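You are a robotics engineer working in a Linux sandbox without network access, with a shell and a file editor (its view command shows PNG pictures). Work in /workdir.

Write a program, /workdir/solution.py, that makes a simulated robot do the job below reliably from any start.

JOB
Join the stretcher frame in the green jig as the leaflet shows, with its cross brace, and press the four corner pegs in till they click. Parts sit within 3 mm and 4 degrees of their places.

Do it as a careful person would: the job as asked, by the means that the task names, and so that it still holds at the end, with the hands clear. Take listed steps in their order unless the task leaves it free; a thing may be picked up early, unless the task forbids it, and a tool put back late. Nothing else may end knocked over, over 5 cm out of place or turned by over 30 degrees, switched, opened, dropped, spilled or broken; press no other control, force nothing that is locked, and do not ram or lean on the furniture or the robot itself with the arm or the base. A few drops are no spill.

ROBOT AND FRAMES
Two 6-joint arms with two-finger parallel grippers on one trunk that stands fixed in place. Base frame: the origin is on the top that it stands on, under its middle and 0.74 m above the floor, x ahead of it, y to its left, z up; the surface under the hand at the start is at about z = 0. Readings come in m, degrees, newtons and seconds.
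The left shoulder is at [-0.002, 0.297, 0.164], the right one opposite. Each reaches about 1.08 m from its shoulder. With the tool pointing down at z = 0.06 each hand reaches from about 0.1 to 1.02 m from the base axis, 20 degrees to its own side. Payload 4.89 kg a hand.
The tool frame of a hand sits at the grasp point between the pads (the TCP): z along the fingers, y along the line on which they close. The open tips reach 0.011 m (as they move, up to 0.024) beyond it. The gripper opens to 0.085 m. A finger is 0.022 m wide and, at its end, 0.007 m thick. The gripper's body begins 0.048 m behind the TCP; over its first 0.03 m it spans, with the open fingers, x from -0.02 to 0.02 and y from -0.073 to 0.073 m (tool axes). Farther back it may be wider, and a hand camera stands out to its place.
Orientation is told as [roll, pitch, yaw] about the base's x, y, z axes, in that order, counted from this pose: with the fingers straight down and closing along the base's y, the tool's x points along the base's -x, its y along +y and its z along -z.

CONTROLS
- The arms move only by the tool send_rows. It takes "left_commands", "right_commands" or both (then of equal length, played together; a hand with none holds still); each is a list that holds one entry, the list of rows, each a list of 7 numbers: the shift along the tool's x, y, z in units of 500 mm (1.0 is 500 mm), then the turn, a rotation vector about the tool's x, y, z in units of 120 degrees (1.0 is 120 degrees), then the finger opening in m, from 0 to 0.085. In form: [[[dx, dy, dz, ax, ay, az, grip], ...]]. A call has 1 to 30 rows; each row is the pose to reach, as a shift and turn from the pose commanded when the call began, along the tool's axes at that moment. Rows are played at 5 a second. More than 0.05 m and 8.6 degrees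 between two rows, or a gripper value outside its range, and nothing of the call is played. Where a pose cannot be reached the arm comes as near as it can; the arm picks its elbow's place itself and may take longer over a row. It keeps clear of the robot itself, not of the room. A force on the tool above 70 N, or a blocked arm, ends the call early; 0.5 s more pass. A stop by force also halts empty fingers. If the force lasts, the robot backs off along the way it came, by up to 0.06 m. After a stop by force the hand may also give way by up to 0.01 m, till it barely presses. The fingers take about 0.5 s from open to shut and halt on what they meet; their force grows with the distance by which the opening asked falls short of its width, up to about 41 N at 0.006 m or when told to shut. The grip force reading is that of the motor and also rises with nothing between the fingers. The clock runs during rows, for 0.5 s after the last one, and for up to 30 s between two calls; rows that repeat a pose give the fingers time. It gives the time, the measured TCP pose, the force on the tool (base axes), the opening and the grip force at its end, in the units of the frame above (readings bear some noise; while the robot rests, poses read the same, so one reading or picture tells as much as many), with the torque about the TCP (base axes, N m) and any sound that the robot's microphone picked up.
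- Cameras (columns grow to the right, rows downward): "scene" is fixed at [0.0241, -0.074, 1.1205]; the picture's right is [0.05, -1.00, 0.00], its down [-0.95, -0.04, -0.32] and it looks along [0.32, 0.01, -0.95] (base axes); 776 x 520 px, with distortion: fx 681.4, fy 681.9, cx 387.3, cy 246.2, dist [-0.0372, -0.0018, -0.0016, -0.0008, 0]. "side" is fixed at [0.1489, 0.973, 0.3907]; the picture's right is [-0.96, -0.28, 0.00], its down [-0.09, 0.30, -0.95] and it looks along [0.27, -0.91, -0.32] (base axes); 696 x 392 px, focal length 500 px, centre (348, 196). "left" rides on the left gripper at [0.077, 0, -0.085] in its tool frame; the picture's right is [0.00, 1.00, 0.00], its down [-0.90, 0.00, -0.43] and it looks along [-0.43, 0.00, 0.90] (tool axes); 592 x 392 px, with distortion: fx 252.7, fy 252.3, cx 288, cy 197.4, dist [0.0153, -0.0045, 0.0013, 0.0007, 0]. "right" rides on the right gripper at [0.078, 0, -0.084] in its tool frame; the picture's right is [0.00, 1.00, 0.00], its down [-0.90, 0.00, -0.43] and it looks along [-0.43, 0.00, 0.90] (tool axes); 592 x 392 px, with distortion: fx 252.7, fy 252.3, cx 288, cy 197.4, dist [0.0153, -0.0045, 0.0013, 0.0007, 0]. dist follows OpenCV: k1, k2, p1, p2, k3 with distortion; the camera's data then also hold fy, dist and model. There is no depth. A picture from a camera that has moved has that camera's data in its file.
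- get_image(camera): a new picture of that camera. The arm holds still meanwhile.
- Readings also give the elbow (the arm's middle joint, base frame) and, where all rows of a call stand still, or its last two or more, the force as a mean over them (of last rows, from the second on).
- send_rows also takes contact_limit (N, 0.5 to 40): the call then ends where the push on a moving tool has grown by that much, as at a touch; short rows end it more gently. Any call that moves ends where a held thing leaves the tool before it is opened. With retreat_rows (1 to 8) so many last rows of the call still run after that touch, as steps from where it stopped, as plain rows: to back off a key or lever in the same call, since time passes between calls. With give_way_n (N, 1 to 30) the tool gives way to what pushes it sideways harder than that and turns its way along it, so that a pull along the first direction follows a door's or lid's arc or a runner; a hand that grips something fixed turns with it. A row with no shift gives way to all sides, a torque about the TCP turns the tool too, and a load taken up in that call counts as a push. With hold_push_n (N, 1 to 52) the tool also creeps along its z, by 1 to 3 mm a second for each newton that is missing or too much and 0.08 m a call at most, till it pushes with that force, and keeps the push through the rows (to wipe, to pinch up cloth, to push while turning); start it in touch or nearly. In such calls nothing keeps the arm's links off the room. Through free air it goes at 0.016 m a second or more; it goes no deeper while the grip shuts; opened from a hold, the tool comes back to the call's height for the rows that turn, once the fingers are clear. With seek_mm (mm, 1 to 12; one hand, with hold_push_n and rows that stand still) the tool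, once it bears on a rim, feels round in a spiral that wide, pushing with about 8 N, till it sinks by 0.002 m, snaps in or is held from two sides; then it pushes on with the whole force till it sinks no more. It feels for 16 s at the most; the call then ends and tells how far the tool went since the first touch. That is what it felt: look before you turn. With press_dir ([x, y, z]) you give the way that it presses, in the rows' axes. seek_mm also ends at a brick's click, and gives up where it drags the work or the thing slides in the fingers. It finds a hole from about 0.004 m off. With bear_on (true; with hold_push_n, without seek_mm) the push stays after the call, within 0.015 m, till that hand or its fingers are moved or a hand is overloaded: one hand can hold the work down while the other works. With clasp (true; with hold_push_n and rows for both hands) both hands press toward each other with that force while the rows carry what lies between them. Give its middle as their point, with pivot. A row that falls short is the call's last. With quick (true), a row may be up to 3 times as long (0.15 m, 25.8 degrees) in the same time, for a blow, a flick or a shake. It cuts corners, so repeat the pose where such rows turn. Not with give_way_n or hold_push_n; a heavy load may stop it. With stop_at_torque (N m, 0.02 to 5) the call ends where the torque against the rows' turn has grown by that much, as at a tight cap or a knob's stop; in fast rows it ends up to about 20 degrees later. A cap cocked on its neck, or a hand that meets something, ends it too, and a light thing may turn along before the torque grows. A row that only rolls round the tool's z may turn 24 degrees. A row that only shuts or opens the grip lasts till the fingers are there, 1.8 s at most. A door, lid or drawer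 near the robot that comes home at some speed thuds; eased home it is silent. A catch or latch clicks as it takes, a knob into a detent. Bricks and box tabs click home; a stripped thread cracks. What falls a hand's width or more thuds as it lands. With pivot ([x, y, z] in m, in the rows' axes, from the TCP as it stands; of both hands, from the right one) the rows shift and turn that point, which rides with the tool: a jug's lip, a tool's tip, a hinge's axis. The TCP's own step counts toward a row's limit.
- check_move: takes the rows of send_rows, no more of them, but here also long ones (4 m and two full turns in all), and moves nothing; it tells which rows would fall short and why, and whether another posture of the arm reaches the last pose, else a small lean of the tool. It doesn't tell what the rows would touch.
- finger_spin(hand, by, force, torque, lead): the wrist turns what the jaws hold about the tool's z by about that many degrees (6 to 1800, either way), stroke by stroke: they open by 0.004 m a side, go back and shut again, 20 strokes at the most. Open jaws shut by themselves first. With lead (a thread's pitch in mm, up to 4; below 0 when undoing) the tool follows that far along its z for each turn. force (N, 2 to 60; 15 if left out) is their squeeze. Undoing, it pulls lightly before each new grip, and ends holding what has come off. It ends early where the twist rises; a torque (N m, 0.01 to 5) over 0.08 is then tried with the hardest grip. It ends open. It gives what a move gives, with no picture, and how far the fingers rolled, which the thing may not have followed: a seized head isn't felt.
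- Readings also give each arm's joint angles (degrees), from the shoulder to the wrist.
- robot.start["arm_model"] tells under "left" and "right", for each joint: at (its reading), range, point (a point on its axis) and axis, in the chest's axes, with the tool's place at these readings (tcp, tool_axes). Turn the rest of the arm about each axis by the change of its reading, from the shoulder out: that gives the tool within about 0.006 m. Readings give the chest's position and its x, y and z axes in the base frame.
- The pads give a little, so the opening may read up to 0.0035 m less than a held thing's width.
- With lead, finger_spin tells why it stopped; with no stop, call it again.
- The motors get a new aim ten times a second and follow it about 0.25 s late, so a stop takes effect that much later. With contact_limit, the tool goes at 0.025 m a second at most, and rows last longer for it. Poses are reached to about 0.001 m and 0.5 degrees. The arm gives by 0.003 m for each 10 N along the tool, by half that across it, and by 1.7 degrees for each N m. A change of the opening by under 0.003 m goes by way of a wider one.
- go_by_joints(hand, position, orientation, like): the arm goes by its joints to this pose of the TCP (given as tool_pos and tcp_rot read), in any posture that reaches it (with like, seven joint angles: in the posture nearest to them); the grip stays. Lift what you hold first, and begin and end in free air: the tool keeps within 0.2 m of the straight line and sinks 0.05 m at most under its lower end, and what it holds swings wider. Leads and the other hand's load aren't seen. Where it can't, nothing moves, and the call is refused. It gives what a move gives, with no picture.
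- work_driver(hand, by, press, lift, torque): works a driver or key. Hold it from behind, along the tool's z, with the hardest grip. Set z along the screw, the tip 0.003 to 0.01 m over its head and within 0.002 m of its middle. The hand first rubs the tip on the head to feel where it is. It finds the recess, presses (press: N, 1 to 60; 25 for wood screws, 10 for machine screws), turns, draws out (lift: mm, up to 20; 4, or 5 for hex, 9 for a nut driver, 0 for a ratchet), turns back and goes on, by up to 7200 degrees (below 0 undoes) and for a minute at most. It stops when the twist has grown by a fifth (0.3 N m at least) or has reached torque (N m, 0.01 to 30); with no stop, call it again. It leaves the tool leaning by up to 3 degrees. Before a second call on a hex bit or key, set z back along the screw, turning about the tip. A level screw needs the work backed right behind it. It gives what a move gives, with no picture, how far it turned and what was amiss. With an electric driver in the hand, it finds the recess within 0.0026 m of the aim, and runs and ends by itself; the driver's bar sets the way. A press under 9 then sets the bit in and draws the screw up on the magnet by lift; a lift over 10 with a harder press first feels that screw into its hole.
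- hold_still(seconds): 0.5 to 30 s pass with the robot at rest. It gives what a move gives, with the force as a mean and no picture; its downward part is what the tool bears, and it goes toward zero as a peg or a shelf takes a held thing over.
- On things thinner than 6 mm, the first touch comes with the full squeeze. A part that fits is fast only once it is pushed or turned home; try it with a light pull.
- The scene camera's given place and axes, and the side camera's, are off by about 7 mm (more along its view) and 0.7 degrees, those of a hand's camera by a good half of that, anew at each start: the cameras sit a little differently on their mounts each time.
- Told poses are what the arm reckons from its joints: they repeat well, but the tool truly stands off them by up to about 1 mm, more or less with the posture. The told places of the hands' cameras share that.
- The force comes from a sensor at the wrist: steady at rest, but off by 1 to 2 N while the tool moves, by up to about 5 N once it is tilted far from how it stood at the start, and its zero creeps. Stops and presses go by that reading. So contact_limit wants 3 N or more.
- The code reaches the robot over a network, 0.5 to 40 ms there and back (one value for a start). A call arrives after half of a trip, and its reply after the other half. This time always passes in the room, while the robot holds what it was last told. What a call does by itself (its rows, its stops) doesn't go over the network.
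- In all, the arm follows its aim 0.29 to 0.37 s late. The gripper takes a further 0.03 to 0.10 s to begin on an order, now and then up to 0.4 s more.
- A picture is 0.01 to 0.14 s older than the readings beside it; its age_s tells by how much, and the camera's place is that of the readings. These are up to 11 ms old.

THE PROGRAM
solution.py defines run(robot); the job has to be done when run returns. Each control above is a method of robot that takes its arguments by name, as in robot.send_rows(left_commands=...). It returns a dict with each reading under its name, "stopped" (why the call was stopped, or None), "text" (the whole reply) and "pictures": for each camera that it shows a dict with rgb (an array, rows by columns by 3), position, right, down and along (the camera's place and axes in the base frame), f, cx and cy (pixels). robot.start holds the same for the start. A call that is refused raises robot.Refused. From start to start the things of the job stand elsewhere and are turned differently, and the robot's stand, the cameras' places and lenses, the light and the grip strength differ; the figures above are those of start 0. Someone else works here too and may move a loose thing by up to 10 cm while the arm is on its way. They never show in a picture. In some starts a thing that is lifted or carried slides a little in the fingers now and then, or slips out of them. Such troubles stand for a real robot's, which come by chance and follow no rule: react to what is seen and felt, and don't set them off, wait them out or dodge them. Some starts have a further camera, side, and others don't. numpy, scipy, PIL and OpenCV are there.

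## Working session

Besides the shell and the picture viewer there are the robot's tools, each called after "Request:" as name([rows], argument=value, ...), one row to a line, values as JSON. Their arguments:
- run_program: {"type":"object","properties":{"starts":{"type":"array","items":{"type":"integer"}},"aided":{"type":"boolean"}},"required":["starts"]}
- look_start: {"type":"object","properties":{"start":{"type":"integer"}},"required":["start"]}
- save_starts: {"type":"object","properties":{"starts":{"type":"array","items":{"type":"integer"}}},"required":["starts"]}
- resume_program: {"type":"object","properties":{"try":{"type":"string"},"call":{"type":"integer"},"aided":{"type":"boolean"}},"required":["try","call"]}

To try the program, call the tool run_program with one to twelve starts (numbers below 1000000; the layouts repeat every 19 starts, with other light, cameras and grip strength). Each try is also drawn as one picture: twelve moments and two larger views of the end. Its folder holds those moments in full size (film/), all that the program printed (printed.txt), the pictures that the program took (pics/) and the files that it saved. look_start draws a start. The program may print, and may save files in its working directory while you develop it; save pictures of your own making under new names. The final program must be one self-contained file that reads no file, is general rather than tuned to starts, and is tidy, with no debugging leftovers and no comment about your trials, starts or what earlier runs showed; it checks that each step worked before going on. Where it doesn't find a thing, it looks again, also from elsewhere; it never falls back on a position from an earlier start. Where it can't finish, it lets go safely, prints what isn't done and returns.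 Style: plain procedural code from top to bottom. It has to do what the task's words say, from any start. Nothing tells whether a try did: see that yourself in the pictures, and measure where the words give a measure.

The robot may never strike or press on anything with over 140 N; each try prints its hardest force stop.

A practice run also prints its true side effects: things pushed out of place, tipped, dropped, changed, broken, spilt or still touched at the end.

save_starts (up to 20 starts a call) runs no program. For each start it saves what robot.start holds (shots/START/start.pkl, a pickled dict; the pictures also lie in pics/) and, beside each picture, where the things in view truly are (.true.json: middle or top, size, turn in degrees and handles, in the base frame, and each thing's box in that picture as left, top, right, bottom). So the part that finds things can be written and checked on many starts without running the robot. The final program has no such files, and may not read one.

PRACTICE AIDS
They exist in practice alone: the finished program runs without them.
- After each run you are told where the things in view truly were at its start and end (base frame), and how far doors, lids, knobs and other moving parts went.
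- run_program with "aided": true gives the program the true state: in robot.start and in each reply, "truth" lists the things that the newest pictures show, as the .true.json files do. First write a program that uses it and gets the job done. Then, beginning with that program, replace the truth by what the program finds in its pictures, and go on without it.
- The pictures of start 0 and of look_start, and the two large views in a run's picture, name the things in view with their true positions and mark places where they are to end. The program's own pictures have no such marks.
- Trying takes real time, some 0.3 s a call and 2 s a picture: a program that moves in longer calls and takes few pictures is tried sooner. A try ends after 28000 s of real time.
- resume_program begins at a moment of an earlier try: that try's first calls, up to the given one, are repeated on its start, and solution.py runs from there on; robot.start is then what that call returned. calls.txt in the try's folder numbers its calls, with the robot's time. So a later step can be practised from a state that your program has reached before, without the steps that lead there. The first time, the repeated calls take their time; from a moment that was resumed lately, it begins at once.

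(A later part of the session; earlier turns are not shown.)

```bash
cd /workdir; ls; wc -l src/*.py; cat pl.sh; ./pl.sh runs/021_start6 170 | head -150
```

```text
an.sh
arm0.py
base.py
build.py
dbg_common.py
dev.py
ed.py
explore1.py
geo.py
lib.py
pfit.py
pics
pl.sh
runs
shots
solution.py
src
src_bak15
start0
t_cal.py
t_geo.py
t_geo2.py
t_plan.py
t_room.py
t_scan.py
tk.py
tmp
truth.py
  288 src/p1_shapes.py
  293 src/p2_arms.py
  185 src/p3_pictures.py
  156 src/p4_room.py
  314 src/p5_parts.py
  189 src/p6_grasps.py
  215 src/p7_handling.py
  277 src/p8_frame.py
 1917 total
#!/bin/bash
# compact log
grep -vE '^   \[[0-9]+\] (check|frame|$)' $(ls runs/$1/dbg.txt runs/$1/printed.txt 2>/dev/null | head -1) | sed -E 's/; the commanded pose.*//; s/the force on the tool changed by as much as was asked/touch/; s/; another posture.*//; s/ +/ /g; s/checkpoint/ck/' | cut -c1-${2:-190}
```

```bash
cd /workdir; cat src/p1_shapes.py src/p2_*.py
```

```text
"""Joins the stretcher frame in its jig: long bars, cross brace, short bars, corner pegs.

Lengths are in metres and angles in degrees. A pose is a 4 x 4 matrix in the base frame,
unless it is said to be relative to something else. Parts are found by fitting the edges of
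their shapes to the hand cameras' pictures.
"""
from itertools import product
from types import SimpleNamespace as Record

import cv2
import numpy as np
from scipy.spatial.transform import Rotation

HANDS = ("left", "right")
OTHER = {"left": "right", "right": "left"}


class Setback(Exception):
    """A step did not work out. It can be tried again after a new look."""


class NoWay(Setback):
    """An arm has no clear way to where it should go, and has not moved."""


# ---------------------------------------------------------------- poses

def pose(position=(0, 0, 0), rotation=np.eye(3)):
    matrix = np.eye(4)
    matrix[:3, :3], matrix[:3, 3] = rotation, position
    return matrix


def shift(x=0.0, y=0.0, z=0.0):
    return pose((x, y, z))


def turn(axis, degrees):
    i, j = {"x": (1, 2), "y": (2, 0), "z": (0, 1)}[axis]
    matrix = np.eye(4)
    matrix[i, i] = matrix[j, j] = np.cos(np.radians(degrees))
    matrix[j, i] = np.sin(np.radians(degrees))
    matrix[i, j] = -matrix[j, i]
    return matrix


def from_twist(twist):
    return pose(twist[:3], Rotation.from_rotvec(twist[3:]).as_matrix())


def to_twist(matrix):
    return np.concatenate([matrix[:3, 3], Rotation.from_matrix(matrix[:3, :3]).as_rotvec()])


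def inverse(matrix):
    return np.linalg.inv(matrix)


def apply(matrix, points):
    """The points moved by a pose, or by each of a stack of poses."""
    moved = np.asarray(points, float) @ np.swapaxes(matrix[..., :3, :3], -1, -2)
    return moved + (matrix[:3, 3] if matrix.ndim == 2 else matrix[..., None, :3, 3])


def dot(first, second):
    return np.einsum("...i,...i->...", first, second)


def length(vectors):
    return np.sqrt(dot(vectors, vectors))


def unit(vectors):
    return vectors / (length(vectors)[..., None] + 1e-12)


def heading(matrix):
    return np.degrees(np.arctan2(matrix[1, 0], matrix[0, 0]))


def apart(first, second):
    """Distance and angle between two poses."""
    twist = to_twist(inverse(first) @ second)
    return length(twist[:3]), np.degrees(length(twist[3:]))


DOWN = turn("y", 180)


# ---------------------------------------------------------------- shapes
# A shape has boxes that fill it and edge samples: point, tangent, the normals of both faces, tone.

def box(x, y, z):
    """A box from its three ranges; a single number is a half width."""
    return np.transpose([sorted(r) if np.ndim(r) else (-r, r) for r in (x, y, z)])


def line_samples(start, end, face_a, face_b, spacing):
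    start, end = np.array(start, float), np.array(end, float)
    count = max(1, round(length(end - start) / spacing))
    return [(start + (end - start) * (k + 0.6) / (count + 0.2), unit(end - start), face_a, face_b)
            for k in range(count)]


def prism_samples(profile, sides, spacing):
    """The convex edges of a counterclockwise (x, z) profile that is drawn out along y."""
    corners = np.array([(x, 0, z) for x, z in profile], float)
    runs = unit(np.roll(corners, -1, axis=0) - corners)
    faces = np.cross((0, 1, 0), runs)
    samples = []
    for k, corner in enumerate(corners):
        following = corners[(k + 1) % len(corners)]
        for y, outward in zip(sides, (-1, 1)):
            samples += line_samples(corner + (0, y, 0), following + (0, y, 0),
                                    faces[k], (0, outward, 0), spacing)
        if runs[k - 1] @ faces[k] > 0:
            samples += line_samples(corner + (0, sides[0], 0), corner + (0, sides[1], 0),
                                    faces[k - 1], faces[k], spacing * 0.6)
    return samples


def box_samples(corners, spacing):
    (x0, y0, z0), (x1, y1, z1) = corners
    return prism_samples([(x0, z0), (x1, z0), (x1, z1), (x0, z1)], (y0, y1), spacing)


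def radial(degrees):
    return np.array([np.cos(np.radians(degrees)), np.sin(np.radians(degrees)), 0.0])


def hole_samples(x, z, radius, up):
    return [((x, 0, z) + radius * radial(a), radial(a + 90), (0, 0, up), (0, 0, up))
            for a in range(0, 360, 45)]


def turned_samples(profile):
    """The convex edges of a (radius, z) profile, running upward, that is spun round z."""
    runs, samples = unit(np.diff(profile, axis=0)), []
    for angle, k in product(range(0, 360, 20), range(len(runs))):
        start, end = (radius * radial(angle) + (0, 0, z) for radius, z in profile[k:k + 2])
        below, face, left, right = (up * radial(angle + aside) - (0, 0, out) for (out, up), aside in
                                    ((runs[k - 1], 0), (runs[k], 0), (runs[k], -10), (runs[k], 10)))
        if k and (end - start) @ below < 0:
            samples.append((start, radial(angle + 90), below, face))
        if end[2] > start[2]:
            samples += line_samples(start, end, left, right, 0.003)
    return samples


def cylinder_boxes(radius, low, high):
    return [box(*(radius * radial(a)[:2]), (low, high)) for a in (20, 45, 70)]


def surface_points(boxes, spacing):
    """Points that cover the faces of the boxes."""
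    points = []
    for low, high in boxes:
        ticks = [np.linspace(a, b, int((b - a) / spacing) + 2) for a, b in zip(low, high)]
        grid = np.stack(np.meshgrid(*ticks), axis=-1).reshape(-1, 3)
        points.append(grid[(np.isclose(grid, low) | np.isclose(grid, high)).any(axis=1)])
    return np.concatenate(points)


def outline(samples, tone):
    """The samples, to be used only on the outline: that mix of red, green and blue is higher inside."""
    return [(*sample, tone) for sample in samples]


def make_shape(name, boxes, samples):
    boxes = np.array(boxes)
    bounds = np.array([boxes[:, 0].min(axis=0), boxes[:, 1].max(axis=0)])
    samples = np.array([(*sample, (0, 0, 0))[:5] for sample in samples], float)
    return Record(name=name, boxes=boxes, bounds=bounds, samples=samples, surface=surface_points(boxes, 0.008))


def bar_shape(name, half_length, half_width, lap_side, notch=0.0, hole=0.0):
    """A bar along x whose ends are cut to half its thickness on the side lap_side (+1: top)."""
    shoulder, h = half_length - LAP, BAR_HEIGHT / 2
    steps = [(half_length, 0), (shoulder, 0), (shoulder, h)]
    if notch:
        steps += [(notch, h), (notch, 0)]
    profile = [(half_length, -h)] + steps + [(-x, z) for x, z in steps[::-1]] + [(-half_length, -h)]
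    profile = [(x, z * lap_side) for x, z in profile[::lap_side]]
    samples, dense = (prism_samples(profile, (-half_width, half_width), spacing) for spacing in (0.011, 0.005))
    boxes, holes = [box(half_length, half_width, (-h * lap_side, 0))], []
    for end in (-1, 1):
        inner = notch if notch else -shoulder
        boxes.append(box((end * inner, end * shoulder), half_width, h))
        for z, up in ((0, lap_side), (-h * lap_side, -lap_side)) if hole else ():
            holes += hole_samples(end * (half_length - half_width), z, hole, up)
    shape = make_shape(name, boxes, samples + holes)
    shape.close_up = make_shape(name, boxes, dense + holes)
    return shape


BAR_HEIGHT, LAP = 0.018, 0.0325
CORNER_X, CORNER_Y = 0.111, 0.0855
LONG_BAR = bar_shape("long bar", 0.127, 0.016, 1, notch=0.0117, hole=0.0042)
SHORT_BAR = bar_shape("short bar", 0.1015, 0.016, -1, hole=0.0045)
BRACE = bar_shape("cross brace", 0.1015, 0.011, -1)

# The peg's origin is under its head, and its z points from the shaft to the head. It lies either
# level on its head or at a slope on rim and tip.
HEAD_RADIUS, HEAD_HEIGHT, SHAFT_RADIUS, SHAFT_LENGTH, PEG_SLOPE = 0.008, 0.011, 0.004, 0.016, 17.5
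PEG_PROFILE = np.array([(0, -15.9), (1.6, -15.9), (3.2, -14.4), (3.75, -12.3), (3.75, 0), (7.7, 0), (7.7, 10.8), (0, 10.8)]) / 1000
PEG = make_shape("peg", cylinder_boxes(0.0077, 0, 0.0108) + cylinder_boxes(0.0037, -0.013, 0) + [box(0.001, 0.001, (-0.0159, 0))],
                 outline(turned_samples(PEG_PROFILE), (1, -1.6, 0)))
PEG.surface, PEG.close_up = PEG.samples[:, 0], PEG

# The origins of jig and board are in the middle of their top faces.
BOARD_HEIGHT, PLATE_HEIGHT, BLOCK_HEIGHT = 0.014, 0.020, 0.0075
PLATE = box(0.1492, 0.1244, (-PLATE_HEIGHT, 0))
BLOCKS = [box((sx * x0, sx * x1), (sy * y0, sy * y1), (0, BLOCK_HEIGHT))
          for sx, sy in product((-1, 1), repeat=2)
          for x0, x1, y0, y1 in ((0.0681, 0.0901, 0.1021, 0.1151), (0.0681, 0.0901, 0.0564, 0.0689),
                                 (0.1278, 0.1406, 0.0739, 0.0971))]
JIG = make_shape("jig", [PLATE] + BLOCKS, outline(box_samples(PLATE, 0.02), (-1, 1, 0))
                 + outline([s for block in BLOCKS for s in box_samples(block, 0.01)], (1, -1.5, 0)))
SLAB, RACK = box(0.155, 0.4, (-BOARD_HEIGHT, 0)), box(0.1015, (-0.3747, -0.3487), (0, 0.018))
BOARD = make_shape("board", [SLAB, RACK], outline(box_samples(SLAB, 0.02), (-1, 0, 1)) + box_samples(RACK, 0.02))

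# The leaflet's origin is in the middle of its lower edge, and its z runs up the leaning sheet.
SHEET, LEAFLET_LEAN = box((0, 0.003), 0.21, (0, 0.3)), 30.0
LEAFLET = make_shape("leaflet", [SHEET], outline(box_samples(SHEET, 0.02), (0, 0, 1)))


WIDE_OPEN = 0.085


def fingertip_reach(opening):
    """How far the fingertips stand beyond the TCP; they swing on links as they open."""
    return 0.024 - 0.0572 + np.sqrt(0.0572 ** 2 - (opening / 2 - 0.006) ** 2)


def gripper_boxes(opening):
    """The fingers, their links and the gripper's body, in the tool's frame."""
    half, tip = opening / 2, fingertip_reach(opening)
    boxes = [box(0.021, 0.04, (-0.08, -0.048))]
    for side in (-1, 1):
        boxes += [box(half_x, (side * half, side * (half + thickness)), (tip - 0.04, tip - back))
                  for half_x, thickness, back in ((0.011, 0.0075, 0), (0.0075, 0.0145, 0.006), (0.008, 0.021, 0.014))]
        boxes += [box(0.02, (side * half * 0.6, side * (half + 0.032)), (tip - 0.06, tip - 0.036)),
                  box(0.02, (side * 0.01, side * (0.062 + half * 0.26)), (-0.09, tip - 0.055))]
    return np.array(boxes)


WRIST_AND_CAMERA = np.array([box(0.038, 0.038, (-0.16, -0.095)), box((0.03, 0.102), 0.022, (-0.122, -0.078))])


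def box_distance(points, boxes):
    """Signed distance from each point to the nearest box."""
    nearest, columns = np.inf, np.moveaxis(points, -1, 0).copy()
    for low, high in boxes:
        beyond = np.array([np.maximum(a - column, column - b) for column, a, b in zip(columns, low, high)])
        outside = np.sqrt(np.sum(np.maximum(beyond, 0) ** 2, axis=0))
        nearest = np.minimum(nearest, outside + np.minimum(beyond.max(axis=0), 0))
    return nearest


def rays_hit(points, target, boxes, behind=False):
    """Whether a box lies between each point and the target or, with behind, anywhere on that line."""
    starts, rays = points.T[:, None].copy(), (target - points).T[:, None].copy() + 1e-12
    first = (boxes[:, 0].T[..., None] + 0.0002 - starts) / rays
    second = (boxes[:, 1].T[..., None] - 0.0002 - starts) / rays
    enter, leave = np.minimum(first, second).max(axis=0), np.maximum(first, second).min(axis=0)
    return ((enter < leave) & (enter < 1) & (behind | (leave > 0))).any(axis=0)


def thing(shape, place):
    return Record(shape=shape, pose=place, tries=0)


def known_things(world, leave_out=None):
    """Everything that is known to lie on the table."""
    things = [world.board, world.jig, *world.joined, *world.loose]
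    return [item for item in things if item is not leave_out]


def distance_to_things(points, things):
    """Distance from each point to the nearest of the things or to the table."""
    nearest = points[..., 2].copy()
    for item in things:
        local = apply(inverse(item.pose), points)
        near = box_distance(local, item.shape.bounds[None]) < nearest
        nearest[near] = np.minimum(nearest[near], box_distance(local[near], item.shape.boxes))
    return nearest


# ---------------------------------------------------------------- the arms
# A posture is six joint angles: pan, shoulder, elbow and three of the wrist. The right arm is
# the mirror image of the left one.

ARM_BASE = np.array([0.06, 0.42, 0.1638])
UPPER_ARM, FOREARM, WRIST_OFFSET, WRIST_LINK, TOOL_LENGTH = 0.425, 0.392, 0.134, 0.1, 0.242
JOINT_LOW = np.array([-165, -90, 12, -62, 22, -170])
JOINT_HIGH = np.array([165, 105, 156, 268, 158, 170])
MIRROR = {"left": np.eye(4), "right": np.diag([1.0, -1.0, 1.0, 1.0])}
UP = np.array([0.0, 0.0, 1.0])
RESTING = np.array([-8.0, -12.0, 104.0, 92.0, 90.0, 0.0])
FOLDED = np.array([98.0, 2.0, 22.0, 24.0, 90.0, 0.0])
TRAVEL_HEIGHT = 0.068


def pan_axes(pan):
    """The level directions in which the arm reaches and in which its shoulder stands out."""
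    sine, cosine, zero = np.sin(pan), np.cos(pan), np.zeros_like(pan)
    return np.stack([cosine, -sine, zero], axis=-1), np.stack([-sine, -cosine, zero], axis=-1)


def arm_links(hand, postures):
    """For each posture: the tool's pose, and the links as (start, end, radius)."""
    pan, shoulder, elbow, bend, twist, roll = np.radians(np.atleast_2d(postures)).T[:, :, None]
    out, side = pan_axes(pan[:, 0])
    lean = shoulder + elbow - bend
    base = np.broadcast_to(ARM_BASE, out.shape)
    knee = base + UPPER_ARM * (np.sin(shoulder) * out + np.cos(shoulder) * UP)
    wrist = knee + FOREARM * (np.sin(shoulder + elbow) * out + np.cos(shoulder + elbow) * UP)
    link = np.cos(lean) * out - np.sin(lean) * UP
    z = np.cos(twist) * side - np.sin(twist) * (np.cos(lean) * UP + np.sin(lean) * out)
    x = np.sin(roll) * np.cross(z, link) - np.cos(roll) * link
    bend_point = wrist + WRIST_OFFSET * side
    twist_point = bend_point + WRIST_LINK * link
    tool = np.tile(np.eye(4), (len(out), 1, 1))
    tool[:, :3] = np.stack([x, np.cross(z, x), z, twist_point + TOOL_LENGTH * z], axis=-1)
    links = [(base - 0.13 * UP, base + 0.02 * UP, 0.07), (base, base + 0.145 * side, 0.062),
             (base + 0.138 * side, knee + 0.138 * side, 0.052),
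             (knee + 0.015 * side, knee + 0.145 * side, 0.062),
             (knee + 0.007 * side, wrist + 0.007 * side, 0.046), (wrist - 0.008 * side, bend_point, 0.047),
             (bend_point - 0.015 * link, twist_point, 0.045),
             (twist_point - 0.015 * z, twist_point + 0.15 * z, 0.042)]
    flip = np.diag(MIRROR[hand])[:3]
    return MIRROR[hand] @ tool @ MIRROR[hand], [(a * flip, b * flip, radius) for a, b, radius in links]


def postures_for(hand, tools):
    """The elbow-up posture for each pose of the tool; NaN where there is none within the limits."""
    tools = MIRROR[hand] @ np.reshape(tools, (-1, 4, 4)) @ MIRROR[hand]
    x, z = tools[:, :3, 0], tools[:, :3, 2]
    reach = tools[:, :3, 3] - TOOL_LENGTH * z - ARM_BASE
    with np.errstate(invalid="ignore"):
        pan = np.arctan2(-reach[:, 1], reach[:, 0]) - np.arcsin(WRIST_OFFSET / length(reach[:, :2]))
        out, side = pan_axes(pan)
        lean = np.arctan2(-dot(z, out), -z[:, 2])
        link = np.cos(lean)[:, None] * out - np.sin(lean)[:, None] * UP
        wrist = reach - WRIST_LINK * link
        far, high = dot(wrist, out), wrist[:, 2]
        elbow = np.arccos((far ** 2 + high ** 2 - UPPER_ARM ** 2 - FOREARM ** 2) / (2 * UPPER_ARM * FOREARM))
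        shoulder = np.arctan2(far, high) - np.arctan2(FOREARM * np.sin(elbow), UPPER_ARM + FOREARM * np.cos(elbow))
        twist = np.arccos(dot(z, side))
        roll = np.arctan2(np.sum(x * np.cross(z, link), axis=1), -dot(x, link))
    return np.degrees(np.stack([pan, shoulder, elbow, shoulder + elbow - lean, twist, roll], axis=1))


def arm_spheres(hand, postures, opening):
    """Spheres that cover the arm and its gripper: centres, radii and the number of each one's link."""
    tools, links = arm_links(hand, postures)
    centres, radii, numbers = [], [], []
    for number, (start, end, radius) in enumerate(links):
        count = int(length(end[0] - start[0]) / 0.045) + 2
        centres.append(start[:, None] + (end - start)[:, None] * np.linspace(0, 1, count)[:, None])
        radii += [radius] * count
        numbers += [number] * count
    half, tip = opening / 2, fingertip_reach(opening)
    gripper = [(0, 0, -0.068, 0.028), (0.045, 0, -0.11, 0.022), (0.083, 0, -0.098, 0.024)]
    for side in (-1, 1):
        gripper += [(0, side * (half + 0.004), tip - 0.010, 0.013), (0, side * (half + 0.008), tip - 0.03, 0.016),
                    (0, side * (half * 0.6 + 0.026), -0.05, 0.025)]
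    centres.append(apply(tools, np.array(gripper)[:, :3]))
    radii += [sphere[3] for sphere in gripper]
    numbers += [len(links)] * len(gripper)
    return np.concatenate(centres, axis=1), np.array(radii), np.array(numbers)


def sphere_gaps(centres, radii, other_centres, other_radii):
    squares = (dot(centres, centres)[..., :, None] + dot(other_centres, other_centres)[..., None, :]
               - 2 * centres @ np.swapaxes(other_centres, -1, -2))
    return (np.sqrt(np.maximum(squares, 0)) - radii[:, None] - other_radii).min(axis=(-1, -2))


def distance_to_room(world, points):
    """Distance from each point to the walls, the leaflet and the post between the arms."""
    walls = np.minimum(points[..., 1] - world.right_wall, world.far_wall - points[..., 0])
    leaflet = box_distance(apply(inverse(world.leaflet.pose), points), (SHEET + [(0, 0, 0), (0.2, 0, 0)])[None])
    foot = box_distance(points, box((-0.13, 0.07), 0.045, (0, 0.12))[None])
    pole = box_distance(apply(turn("y", 15), points), box((-0.07, 0.04), 0.03, (0, 1.2))[None])
    return np.minimum(np.minimum(walls, leaflet), np.minimum(foot, pole - np.clip(points[..., 2] * 0.1, 0, 0.035)))


def load_spheres(load, tools):
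    """Spheres round a part whose pose is given in the tool's frame."""
    along = np.linspace(-1, 1, 9) * (load.shape.bounds[1, 0] - 0.008) if load.shape is not PEG else [0]
    return apply(tools @ load.pose, [(x, 0, 0) for x in along]), np.full(len(along), 0.018)


def spare_room(world, hand, postures, other_posture=None, load=None, meeting=False):
    """For each posture, by how much the arm stays clear of the room and the robot beyond the margins.

    The things on the table are left to finger_room, and so is the other gripper when the hands meet.
    """
    postures, other, load = np.atleast_2d(postures), OTHER[hand], load or world.held[hand]
    valid = ~np.isnan(postures).any(axis=1)
    postures = np.where(valid[:, None], postures, RESTING)
    other_posture = posture(world, other) if other_posture is None else other_posture
    centres, radii, numbers = arm_spheres(hand, postures, 0.06)
    others, other_radii, other_numbers = arm_spheres(other, other_posture, 0.06)

    def links(first, last):
        chosen = (numbers >= first) & (numbers <= last)
        return centres[:, chosen], radii[chosen]

    other_arm = (others[:, other_numbers < 8], other_radii[other_numbers < 8]) if meeting else (others, other_radii)
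    gaps = [(distance_to_room(world, links(2, 8)[0]) - links(2, 8)[1]).min(axis=1) - world.room_margin,
            (links(2, 7)[0][..., 2] - links(2, 7)[1]).min(axis=1) - 0.03,
            sphere_gaps(*links(6, 8), *links(0, 2)) - 0.02,
            sphere_gaps(*links(8, 8), *links(4, 4)) - 0.02,
            sphere_gaps(*links(0, 7), others, other_radii) - 0.035,
            sphere_gaps(*links(8, 8), *other_arm) - 0.02,
            np.minimum(postures - JOINT_LOW, JOINT_HIGH - postures).min(axis=1) * 0.004]
    if load:
        spheres = load_spheres(load, arm_links(hand, postures)[0])
        gaps += [(distance_to_room(world, spheres[0]) - spheres[1]).min(axis=1),
                 sphere_gaps(*spheres, *links(0, 4)) - 0.005, sphere_gaps(*spheres, *other_arm) - 0.005]
    if world.held[other] and not meeting:
        gaps.append(sphere_gaps(centres, radii, *load_spheres(world.held[other], arm_links(other, other_posture)[0])) - 0.01)
    return np.where(valid, np.min(gaps, axis=0), -1.0)


def travel_room(world, hand, postures, other_posture=None):
    """Like spare_room, with the whole arm and its load kept above the things on the table."""
    centres, radii, numbers = arm_spheres(hand, postures, finger_gap(world, hand))
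    low = (centres[:, numbers >= 2, 2] - radii[numbers >= 2]).min(axis=1)
    if world.held[hand]:
        low = np.minimum(low, load_spheres(world.held[hand], arm_links(hand, postures)[0])[0][..., 2].min(axis=1) - 0.016)
    return np.minimum(spare_room(world, hand, postures, other_posture), low - TRAVEL_HEIGHT)


# ---------------------------------------------------------------- moving

def tool_pose(world, hand):
    rotation = Rotation.from_euler("xyz", world.readings[hand + "_tcp_rot"], degrees=True).as_matrix()
    return pose(world.readings[hand + "_tool_pos"], rotation) @ DOWN


def posture(world, hand):
    return postures_for(hand, tool_pose(world, hand))[0]


def finger_gap(world, hand):
    return world.readings[hand + "_finger_gap"]


def as_rows(world, hand, start, tools):
    """The command that leads through the poses. Its turns run on past half a turn without a jump."""
    rows, turned = [], np.zeros(3)
    for tool in tools:
        moved, short_way = np.split(to_twist(inverse(start) @ tool), 2)
        turned = min(short_way, short_way - 2 * np.pi * unit(short_way), key=lambda way: length(way - turned))
        rows.append([*(moved / 0.5).tolist(), *(np.degrees(turned) / 120).tolist(), world.opening[hand]])
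    return {hand + "_commands": [rows]}


def play(world, hand, tools, **options):
    """Moves the tool through the poses and lets it settle. Tells whether it was stopped."""
    start, tools = tool_pose(world, hand), list(tools) + [tools[-1]] * 2
    while tools:
        count = len(tools) if len(tools) <= 20 else 18
        world.readings = world.robot.send_rows(**as_rows(world, hand, start, tools[:count]), **options)
        world.heard += str(world.readings.get("heard", ""))
        start, tools = tools[count - 1], tools[count:]
        if "out of reach" in world.readings["text"]:
            raise Setback("the %s arm fell short" % hand)
        if world.readings["stopped"]:
            return True
    return False


def robot_agrees(world, hand, tools, then):
    """Whether the robot's own check finds that the tool can pass through the poses, and then through some more."""
    some = [tools[k] for k in np.unique(np.linspace(0, len(tools) - 1, 26).round().astype(int))]
    try:
        reply = world.robot.check_move(**as_rows(world, hand, tool_pose(world, hand), [*some, *then]))
    except world.robot.Refused:
        return True
    return "would fall short" not in reply["text"]


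def poses_between(start, goal, step=0.044):
    distance, angle = apart(start, goal)
    count = int(max(distance / step, angle / 7.7)) + 1
    twist = to_twist(inverse(start) @ goal)
    return [start @ from_twist(twist * k / count) for k in range(1, count + 1)]


def move_straight(world, hand, goal, step=0.04, **options):
    return play(world, hand, poses_between(tool_pose(world, hand), goal, step), **options)


def move_exactly(world, hand, goal):
    """A short straight move, corrected till the readings agree with the goal."""
    for _ in range(3):
        distance, angle = apart(tool_pose(world, hand), goal)
        if distance < 0.00025 and angle < 0.12:
            break
        if move_straight(world, hand, goal, step=0.02):
            raise Setback("a short move was stopped")


def set_opening(world, hand, opening):
    world.opening[hand] = float(opening)
    play(world, hand, [tool_pose(world, hand)])


def postures_along(waypoints):
    legs = [np.linspace(a, b, int(np.abs(b - a).max() / 2.5) + 2)[1:] for a, b in zip(waypoints, waypoints[1:])]
    return np.concatenate([waypoints[:1]] + legs)


def possible_routes(world, hand, start, goal):
    """The straight way between two postures, then ever wider detours."""
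    yield np.array([start, goal])
    generator = np.random.default_rng(0)
    for spread, stops in ((6, 1), (15, 1), (15, 2), (30, 1), (30, 2), (45, 2), (45, 3)):
        detours = generator.normal(0, spread, (80, stops + 2, 6)) * (1, 0.6, 1, 1, 0.4, 0.4)
        detours[:, :, 3] += detours[:, :, 1] + detours[:, :, 2] - 0.6 * detours[:, :, 3]
        detours[:, [0, -1]] = 0
        group = np.linspace(start, goal, stops + 2) + detours
        clear = (travel_room(world, hand, group[:, 1:-1].reshape(-1, 6)) > 0).reshape(len(group), -1).all(axis=1)
        yield from sorted(group[clear], key=lambda route: length(np.diff(route, axis=0)).sum())[:25]


def find_route(world, hand, goal, then=()):
    """Postures that lead to the goal posture clear of everything, or None."""
    start, refusals = posture(world, hand), 0
    at_ends = travel_room(world, hand, np.array([start, goal])) - 0.002
    for route in possible_routes(world, hand, start, goal):
        postures = postures_along(route)
        from_ends = np.abs(postures[:, None] - route[[0, -1]]).max(axis=2)
        needed = np.minimum(at_ends + from_ends * 0.0002, 0.012 * refusals - 0.002).min(axis=1)
        if refusals < 3 and (travel_room(world, hand, postures) >= needed).all():
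            if robot_agrees(world, hand, arm_links(hand, postures)[0], then):
                return postures
            refusals += 1
    return None


def follow_route(world, hand, postures):
    tools = arm_links(hand, postures)[0]
    kept = [tool_pose(world, hand)]
    for here, ahead in zip(tools, tools[1:]):
        distance, angle = apart(kept[-1], ahead)
        if distance > 0.043 or angle > 7.6:
            kept += poses_between(kept[-1], here)
    if play(world, hand, kept[1:] + poses_between(kept[-1], tools[-1])):
        world.room_margin += 0.01 * ("blocked" in world.readings["stopped"])
        raise Setback("the %s arm was stopped: %s" % (hand, world.readings["stopped"]))
    if apart(tool_pose(world, hand), tools[-1])[0] > 0.002:
        move_straight(world, hand, tools[-1])


def go_to_posture(world, hand, goal):
    route = find_route(world, hand, goal)
    if route is None:
        raise NoWay("there is no clear way for the %s arm" % hand)
    follow_route(world, hand, route)


def travel(world, hand, tool, then=()):
    """Takes the tool to a pose, after moving the other arm aside if it is in the way there or then."""
    postures = postures_for(hand, [tool, *then])
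    choices = [(aside, spare_room(world, hand, postures, aside).min()) for aside in (None, RESTING, FOLDED)]
    enough = max(min(max(room for _, room in choices) - 0.001, 0.008), -0.01)
    for aside in [aside for aside, room in choices if room >= enough]:
        if aside is not None:
            go_to_posture(world, OTHER[hand], aside)
        route = find_route(world, hand, postures[0], then)
        if route is not None:
            return follow_route(world, hand, route)
    world.refused[hand].append(postures[-1])
    raise NoWay("there is no clear way for the %s arm" % hand)
```

```bash
cd /workdir; cat src/p3_*.py src/p4_*.py
```

```text
# ---------------------------------------------------------------- pictures

def camera_pose(view):
    return view.pose @ view.mount.pose


def to_pixels(view, local):
    """The pixels of points that are given in the camera's frame."""
    depth = np.maximum(local[..., 2], 0.001)
    x, y = local[..., 0] / depth, local[..., 1] / depth
    k1, k2, p1, p2 = view.distortion
    square = np.minimum(x * x + y * y, 3)
    gain = 1 + square * (k1 + square * k2) + 2 * (p1 * np.clip(y, -2, 2) + p2 * np.clip(x, -2, 2))
    return np.stack([x * gain + p2 * square, y * gain + p1 * square], axis=-1) * view.focal + view.centre


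def project(view, points):
    return to_pixels(view, apply(inverse(camera_pose(view)), points))


def read_at(image, pixels):
    """The image's values at the pixels; zero outside it."""
    flat = np.clip(pixels, -9, 9000).astype(np.float32).reshape(-1, pixels.shape[-2], 2)
    return cv2.remap(image, flat, None, cv2.INTER_LINEAR).reshape(pixels.shape[:-1] + image.shape[2:])


def spheres_in_sight(eyes, points, centres, radii):
    """Whether a sphere lies between the eye and each point."""
    rays, offsets = points - eyes[..., None, :], centres - eyes[..., None, :]
    along = unit(rays) @ np.swapaxes(offsets, -1, -2)
    across = dot(offsets, offsets)[..., None, :] - along ** 2
    return ((across < radii ** 2) & (along > 0) & (along < length(rays)[..., None])).any(axis=-1)


def free_pixels(world, view):
    """1 where the robot does not hide the room from the camera or, if a part is held, what is close by."""
    rows, columns = view.rgb.shape[:2]
    grid = np.stack(np.meshgrid(np.arange(1.0, columns + 1, 3), np.arange(1.0, rows + 1, 3)), axis=-1)
    flat = cv2.undistortPoints(((grid - view.centre) / view.focal).reshape(-1, 1, 2), np.eye(3), view.distortion)
    far = np.insert(flat[:, 0], 2, 1.0, axis=1) * (0.17 if any(world.held.values()) else 2)
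    hidden = np.zeros(len(far), bool)
    for hand in HANDS:
        centres, radii, numbers = arm_spheres(hand, posture(world, hand), finger_gap(world, hand))
        if hand == view.camera or world.held[hand]:
            centres, radii = centres[:, numbers < 6], radii[numbers < 6]
        if hand == view.camera:
            hidden |= rays_hit(apply(view.mount.pose, far), view.mount.pose[:3, 3], gripper_boxes(finger_gap(world, hand)))
        hidden |= spheres_in_sight(camera_pose(view)[:3, 3], apply(camera_pose(view), far), centres[0], radii + 0.006)
    hidden = cv2.resize(hidden.reshape(grid.shape[:2]).astype(np.float32), None, fx=3, fy=3)[:rows, :columns]
    return cv2.erode((hidden < 0.5).astype(np.float32), np.ones((5, 5)), borderValue=0)


def carrier_pose(world, camera):
    return tool_pose(world, camera) if camera in HANDS else np.eye(4)


def told_mount(world, camera):
    """The camera's pose on what carries it, as the robot tells it at the start."""
    picture = world.robot.start["pictures"][camera]
    axes = Rotation.from_matrix(np.transpose([picture[key] for key in ("right", "down", "along")]))
    return Record(pose=inverse(carrier_pose(world, camera)) @ pose(picture["position"], axes.as_matrix()))


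def make_view(world, camera, picture):
    view = Record(camera=camera, pose=carrier_pose(world, camera), mount=world.mounts[camera], edges=None,
                  rgb=cv2.GaussianBlur(np.asarray(picture["rgb"], np.float32), (0, 0), 0.8),
                  focal=np.array([picture["f"], picture.get("fy", picture["f"])]),
                  centre=np.array([picture["cx"], picture["cy"]]),
                  distortion=np.array(picture.get("dist", [0.0] * 4)[:4], float))
    view.free = free_pixels(world, view)
    return view


def take_view(world, camera):
    return make_view(world, camera, world.robot.get_image(camera=camera)["pictures"][camera])


# ---------------------------------------------------------------- fitting shapes to edges

FIXED = 1e-7
ON_ITS_FACE = np.array([0.02, 0.02, FIXED, FIXED, FIXED, 0.1])
ANY_WAY = np.array([0.01, 0.01, 0.01, 0.2, 0.2, 0.2])


def facing_samples(samples, eyes):
    """Which edge samples can be seen from each eye, as far as the faces that meet there tell."""
    sight = unit(eyes[..., None, :] - samples[:, 0])
    first, second = dot(sight, samples[:, 2]), dot(sight, samples[:, 3])
    return np.where(samples[:, 4].any(axis=1), first * second < 0, np.maximum(first, second) > 0.2)


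def visible_samples(view, item, others):
    samples, eye = item.shape.samples, camera_pose(view)[:3, 3]
    local_eye = apply(inverse(item.pose), eye)
    samples = samples[facing_samples(samples, local_eye)]
    samples = samples[~rays_hit(samples[:, 0], local_eye, item.shape.boxes, behind=item.shape is PEG)]
    points = apply(item.pose, samples[:, 0])
    hidden = np.zeros(len(points), bool)
    for other in others:
        if other is not item:
            back = inverse(other.pose)
            hidden |= rays_hit(apply(back, points + 0.002 * unit(eye - points)), apply(back, eye), other.shape.boxes)
    samples, points = samples[~hidden], points[~hidden]
    return samples[read_at(view.free, project(view, points)) > 0.9] if len(samples) else samples


def match_edges(view, item, others, reach):
    """Looks, up to reach pixels to either side, for the edge that belongs to each visible sample."""
    samples = visible_samples(view, item, others)
    if not len(samples):
        return None
    pixels, ahead, outside = (project(view, apply(item.pose, samples[:, 0] + 0.0005 * step))
                              for step in (0, samples[:, 1], samples[:, 2] + samples[:, 3]))
    tangents = unit(ahead - pixels)
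    normals = tangents[:, ::-1] * (1, -1)
    normals *= np.where(dot(normals, outside - pixels) < 0, -1, 1)[:, None]
    steps = np.arange(-reach - 1.5, reach + 1.6, 0.5)
    lines = pixels[:, None] + steps[:, None] * normals[:, None]
    colours = np.mean([read_at(view.rgb, lines + side * tangents[:, None]) for side in (-1, 0, 1)], axis=0)
    falls, steps, tones = colours[:, :-4] - colours[:, 4:], steps[2:-2], samples[:, None, 4]
    strength = np.where(tones.any(axis=-1), dot(falls, tones), length(falls) / np.sqrt(3))
    strength *= (read_at(view.free, lines[:, 2:-2]) > 0.5) / (colours.mean(axis=(1, 2))[:, None] + 25)
    before, middle, after = strength[:, :-2], strength[:, 1:-1], strength[:, 2:]
    peaks = np.where((middle >= before) & (middle > after), np.maximum(middle, 0), 0)
    best = np.arange(len(peaks)), (np.sqrt(peaks) * np.exp(-(steps[1:-1] / reach) ** 2)).argmax(axis=1)
    bend = np.minimum(before[best] + after[best] - 2 * middle[best], -1e-9)
    offsets = steps[1:-1][best[1]] + np.clip(0.25 * (before[best] - after[best]) / bend, -0.25, 0.25)
    return Record(view=view, item=item, points=samples[:, 0], normals=normals, offsets=offsets,
                  targets=pixels + offsets[:, None] * normals, trust=np.clip((peaks[best] - 0.015) / 0.05, 0, 1))


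def all_matches(views, items, others, reach):
    matches = [match_edges(view, item, others, reach) for view in views for item in items]
    return [match for match in matches if match]


def edge_errors(matches):
    return np.concatenate([dot(project(m.view, apply(m.item.pose, m.points)) - m.targets, m.normals)
                           for m in matches])


def adjust(views, items, others, unknowns, reaches):
    """Changes the unknown poses till the items' edges lie on those in the views.

    Each unknown is a list of records whose poses move as one, and the likely size of their
    error along the first one's axes.
    """
    starts = [(group[0].pose, [inverse(group[0].pose) @ record.pose for record in group]) for group, _ in unknowns]
    spreads = np.concatenate([spread for _, spread in unknowns])
    free, change = np.flatnonzero(spreads > FIXED), np.zeros(len(spreads))

    def errors_after(trial):
        for (group, _), (start, offsets), twist in zip(unknowns, starts, trial.reshape(-1, 6)):
            for record, offset in zip(group, offsets):
                record.pose = start @ from_twist(twist) @ offset
        return edge_errors(matches)

    for reach in reaches:
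        matches = all_matches(views, items, others, reach)
        if not matches:
            return
        trust = np.concatenate([match.trust for match in matches])
        errors = errors_after(change)
        slopes = np.transpose([errors_after(change + nudge) - errors for nudge in 1e-6 * np.eye(len(change))[free]]) * 1e6
        step, noise = np.zeros(len(free)), reach / 4
        for _ in range(4):
            weighted = slopes.T * trust / (noise ** 2 + (errors + slopes @ step) ** 2) / 2
            step = -np.linalg.solve(weighted @ slopes + np.diag(spreads[free] ** -2),
                                    weighted @ errors + change[free] / spreads[free] ** 2)
        change[free] += step
        errors_after(change)


def agreement(views, item, others):
    """The share of the item's visible edge samples that lie on edges in the views, and their number."""
    matches = all_matches(views, [item], others, 2)
    hits = np.concatenate([m.trust * np.exp(-(m.offsets / 1.3) ** 4) for m in matches] + [[]])
    return hits.sum() / max(len(hits), 1), len(hits)


def refit(views, item, others, spread=ANY_WAY, reaches=(6, 4, 3, 2, 2)):
    adjust(views, [item], others, [([item], spread)], reaches)
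    return agreement(views, item, others)


# ---------------------------------------------------------------- the room, the jig and the cameras

MOUNT_SPREAD = np.array([0.005, 0.005, 0.005, 0.008, 0.008, 0.008])
POSE_SPREAD = np.array([0.0004, 0.0004, 0.0004, 0.001, 0.001, 0.001])
MAP_STEP = 0.005
MAP = np.stack(np.meshgrid(np.arange(-0.15, 0.95, MAP_STEP), np.arange(-0.9, 0.9, MAP_STEP), [0.0]), axis=-1)[:, :, 0]


def colour_map(views, height, more, less, limit):
    """Seen from above: up to 1 where one colour outweighs another by the limit, down to -1 where not."""
    total, count = 0, 0
    for view in views:
        pixels = project(view, MAP + (0, 0, height))
        colours, seen = np.log(read_at(view.rgb, pixels) + 10), read_at(view.free, pixels)
        total += seen * np.clip((colours[..., more] - colours[..., less] - limit) * 12, -1, 1)
        count += seen
    return total / np.maximum(count, 1)


def best_rectangle(evidence, half_sizes, rim, headings, allowed=True):
    """The pose of the rectangle with the most evidence in it and the least in the rim round it."""
    ticks = np.arange(-90, 91) * MAP_STEP
    offsets = np.stack(np.meshgrid(ticks, ticks, [0.0]), axis=-1)[:, :, 0]
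    best = -np.inf, None
    for angle in headings:
        local = np.abs(apply(turn("z", -angle), offsets))[..., :2]
        kernel = 2.0 * (local < half_sizes).all(axis=-1) - (local < np.add(half_sizes, rim)).all(axis=-1)
        sums = np.where(allowed, cv2.filter2D(evidence.astype(float), -1, kernel, borderType=cv2.BORDER_CONSTANT), -np.inf)
        if sums.max() > best[0]:
            best = sums.max(), pose(MAP.reshape(-1, 3)[sums.argmax()]) @ turn("z", angle)
    return best[1]


def find_jig(views):
    height = BOARD_HEIGHT + PLATE_HEIGHT
    green = colour_map(views, height, 1, 0, 0.1)
    return thing(JIG, shift(z=height) @ best_rectangle(green, PLATE[1, :2], 0.02, range(0, 180, 3)))


def find_room(world, views):
    """Finds the board under the jig, the leaflet behind it and the walls at the table's edges."""
    wood = colour_map(views, 0.005, 0, 2, 0.48)
    grey = cv2.morphologyEx(-wood, cv2.MORPH_CLOSE, np.ones((9, 9)))
    near_jig = length(MAP - world.jig.pose[:3, 3]) < 0.25
    slab = best_rectangle(grey, SLAB[1, :2], 0.03, range(-12, 13, 2), near_jig)
    world.board = thing(BOARD, shift(z=BOARD_HEIGHT) @ slab)
    refit(views, world.board, [world.jig], ON_ITS_FACE, (8, 5, 3, 2))

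    ahead, aside, _ = apply(inverse(world.board.pose), MAP).transpose(2, 0, 1)
    behind = ahead - SLAB[1, 0]
    strip = best_rectangle(np.where(behind > 0.005, -wood, 0) * np.exp(-5 * behind), (0.02, SHEET[1, 1]), (0, 0.06),
                           [heading(world.board.pose)], (behind > 0.03) & (behind < 0.12) & (np.abs(aside) < 0.3))
    world.leaflet = thing(LEAFLET, strip @ shift(x=-0.02) @ turn("y", LEAFLET_LEAN))
    refit(views, world.leaflet, [world.board, world.jig], np.array([0.005, 0.01, 0.005, 0.01, 0.01, 0.02]))

    beside_leaflet = np.abs(MAP[..., 1] - strip[1, 3]) > SHEET[1, 1] + 0.07
    to_the_right = np.where((aside < -SLAB[1, 1]) & (np.abs(ahead) < 0.3), wood, 0).sum(axis=1)
    to_the_back = np.where((behind > 0) & (np.abs(aside) < 0.55) & beside_leaflet, wood, 0).sum(axis=0)
    world.right_wall = MAP[::-1, 0, 1][np.cumsum(to_the_right[::-1]).argmax()] - 0.008
    world.far_wall = MAP[0, :, 0][np.cumsum(to_the_back).argmax()] + 0.01


VIEW_TURNS = np.array([turn("z", yaw) @ turn("y", pitch) @ turn("x", roll) @ DOWN for yaw, pitch, roll in
                       product(range(0, 360, 15), (-30, -15, 0, 15, 30, 45), (-25, 0, 25))])


def viewpoints(world, hand, points, distance, earlier):
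    """Poses of the tool from which its camera sees the points, each with its worth."""
    mount = world.mounts[hand].pose
    aim = apply(mount, distance * unit(np.array([0, -0.27, 1])))
    tools = pose(points.mean(axis=0)) @ VIEW_TURNS @ pose(-aim)
    postures = postures_for(hand, tools)
    tools, postures = (each[~np.isnan(postures).any(axis=1)] for each in (tools, postures))
    if not len(tools):
        return []
    cameras = tools @ mount
    x, y, z = apply(inverse(cameras), points).transpose(2, 0, 1)
    centres, radii, numbers = arm_spheres(hand, postures, WIDE_OPEN)
    seen = (np.abs(x) < 1.05 * z) & (y > -0.7 * z) & (y < 0.1 * z)
    seen &= ~spheres_in_sight(cameras[:, :3, 3], points, centres[:, numbers < 6], radii[numbers < 6])
    sight = unit(cameras[:, None, :3, 3] - points)
    gain, turned = np.ones(seen.shape), np.ones(len(tools))
    for view in earlier:
        change = length(sight - unit(camera_pose(view)[:3, 3] - points))
        gain = np.minimum(gain, np.where(read_at(view.free, project(view, points)) > 0.5, change, 1).clip(max=1))
        turned = np.minimum(turned, length(cameras[:, :3, 0] - camera_pose(view)[:3, 0]) / 1.4)
    gain = np.minimum(gain, 0.6) + 0.4 * (gain == 1)
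    effort = np.abs(postures - posture(world, hand)) @ (1, 1, 1, 0.5, 0.5, 0.2)
    worth = (seen * gain * np.minimum(sight[..., 2] + 0.15, 1)).mean(axis=1) + 0.15 * turned - 0.0005 * effort
    worth -= 0.25 * (travel_room(world, hand, postures, RESTING) < 0.004)
    usable = (travel_room(world, hand, postures, FOLDED) > 0.004) & (tools[:, 0, 3] > 0.08)
    return [(value, hand, tool) for value, tool in zip(worth[usable], tools[usable])]


def look_at(world, points, distance, earlier=(), hands=HANDS):
    """A picture that shows many of the points, and from another side than the earlier ones."""
    options = [(value - 0.3 * extra, hand, tool) for hand in hands if not world.held[hand] for extra in (0, 0.07, 0.15)
               for value, _, tool in viewpoints(world, hand, points, distance + extra, earlier)]
    for _, hand, tool in sorted(options, key=lambda option: -option[0])[:60:4]:
        try:
            travel(world, hand, tool)
        except NoWay:
            continue
        if world.opening[hand] < WIDE_OPEN:
            set_opening(world, hand, WIDE_OPEN)
        return take_view(world, hand)
    raise Setback("no camera gets a view of that place")


def patch(centre, half_x, half_y):
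    """A grid of points round the origin of a pose."""
    return apply(centre, [(x, y, 0) for x in np.linspace(-half_x, half_x, 6) for y in np.linspace(-half_y, half_y, 6)])


def calibrate(world, hand):
    """Finds how the hand's camera sits on its mount, from pictures of the jig."""
    told, views = world.mounts[hand].pose, []
    for distance in (0.3, 0.2, 0.24, 0.16, 0.2, 0.28, 0.18, 0.24):
        views.append(look_at(world, patch(world.jig.pose, 0.14, 0.115), distance, views, [hand]))
        if agreement(views[-1:], world.jig, [])[0] < 0.3 and len(views) in (1, 5):
            views, world.jig = views[-1:], find_jig(views[-1:])
        world.mounts[hand].pose = told
        adjust(views, [world.jig], [], [([world.jig], ON_ITS_FACE), ([world.mounts[hand]], MOUNT_SPREAD)],
               (20, 14, 9, 6, 4, 3, 2, 2))
        if len(views) >= 4 and min(agreement([view], world.jig, [])[0] for view in views) > 0.55:
            return views
    raise Setback("the %s camera does not show the jig clearly" % hand)


def learn_the_room(world):
    """Finds the fixed things roughly, calibrates the cameras, and finds them again more exactly."""
    overview, mount = [take_view(world, "scene")], world.mounts["scene"]
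    world.jig = find_jig(overview)
    find_room(world, overview)
    views = calibrate(world, "left") + calibrate(world, "right")
    overview.append(take_view(world, "scene"))
    mount.pose = world.jig.pose @ inverse(nearest_turn(find_jig(overview).pose, world.jig.pose)) @ mount.pose
    adjust(overview, [world.jig], [], [([mount], MOUNT_SPREAD * 2)], (6, 4, 3, 2))
    find_room(world, overview)
    world.room_margin -= 0.02
    return views + overview[1:]


def refine_cameras(world, views):
    """Fits mounts, jig and board to all the views, allowing for the arms' small errors of pose."""
    unknowns = [([item], ON_ITS_FACE) for item in (world.jig, world.board)]
    unknowns += [([world.mounts[camera]], MOUNT_SPREAD) for camera in (*HANDS, "scene")]
    unknowns += [([view], POSE_SPREAD) for view in views if view.camera in HANDS]
    adjust(views, [world.jig, world.board], [world.jig] + world.loose, unknowns, (6, 3, 2))


def nearest_turn(place, like):
    """The pose, or the same turned half round, whichever is more like the other."""
    return place if place[:3, 0] @ like[:3, 0] > 0 else place @ turn("z", 180)
```

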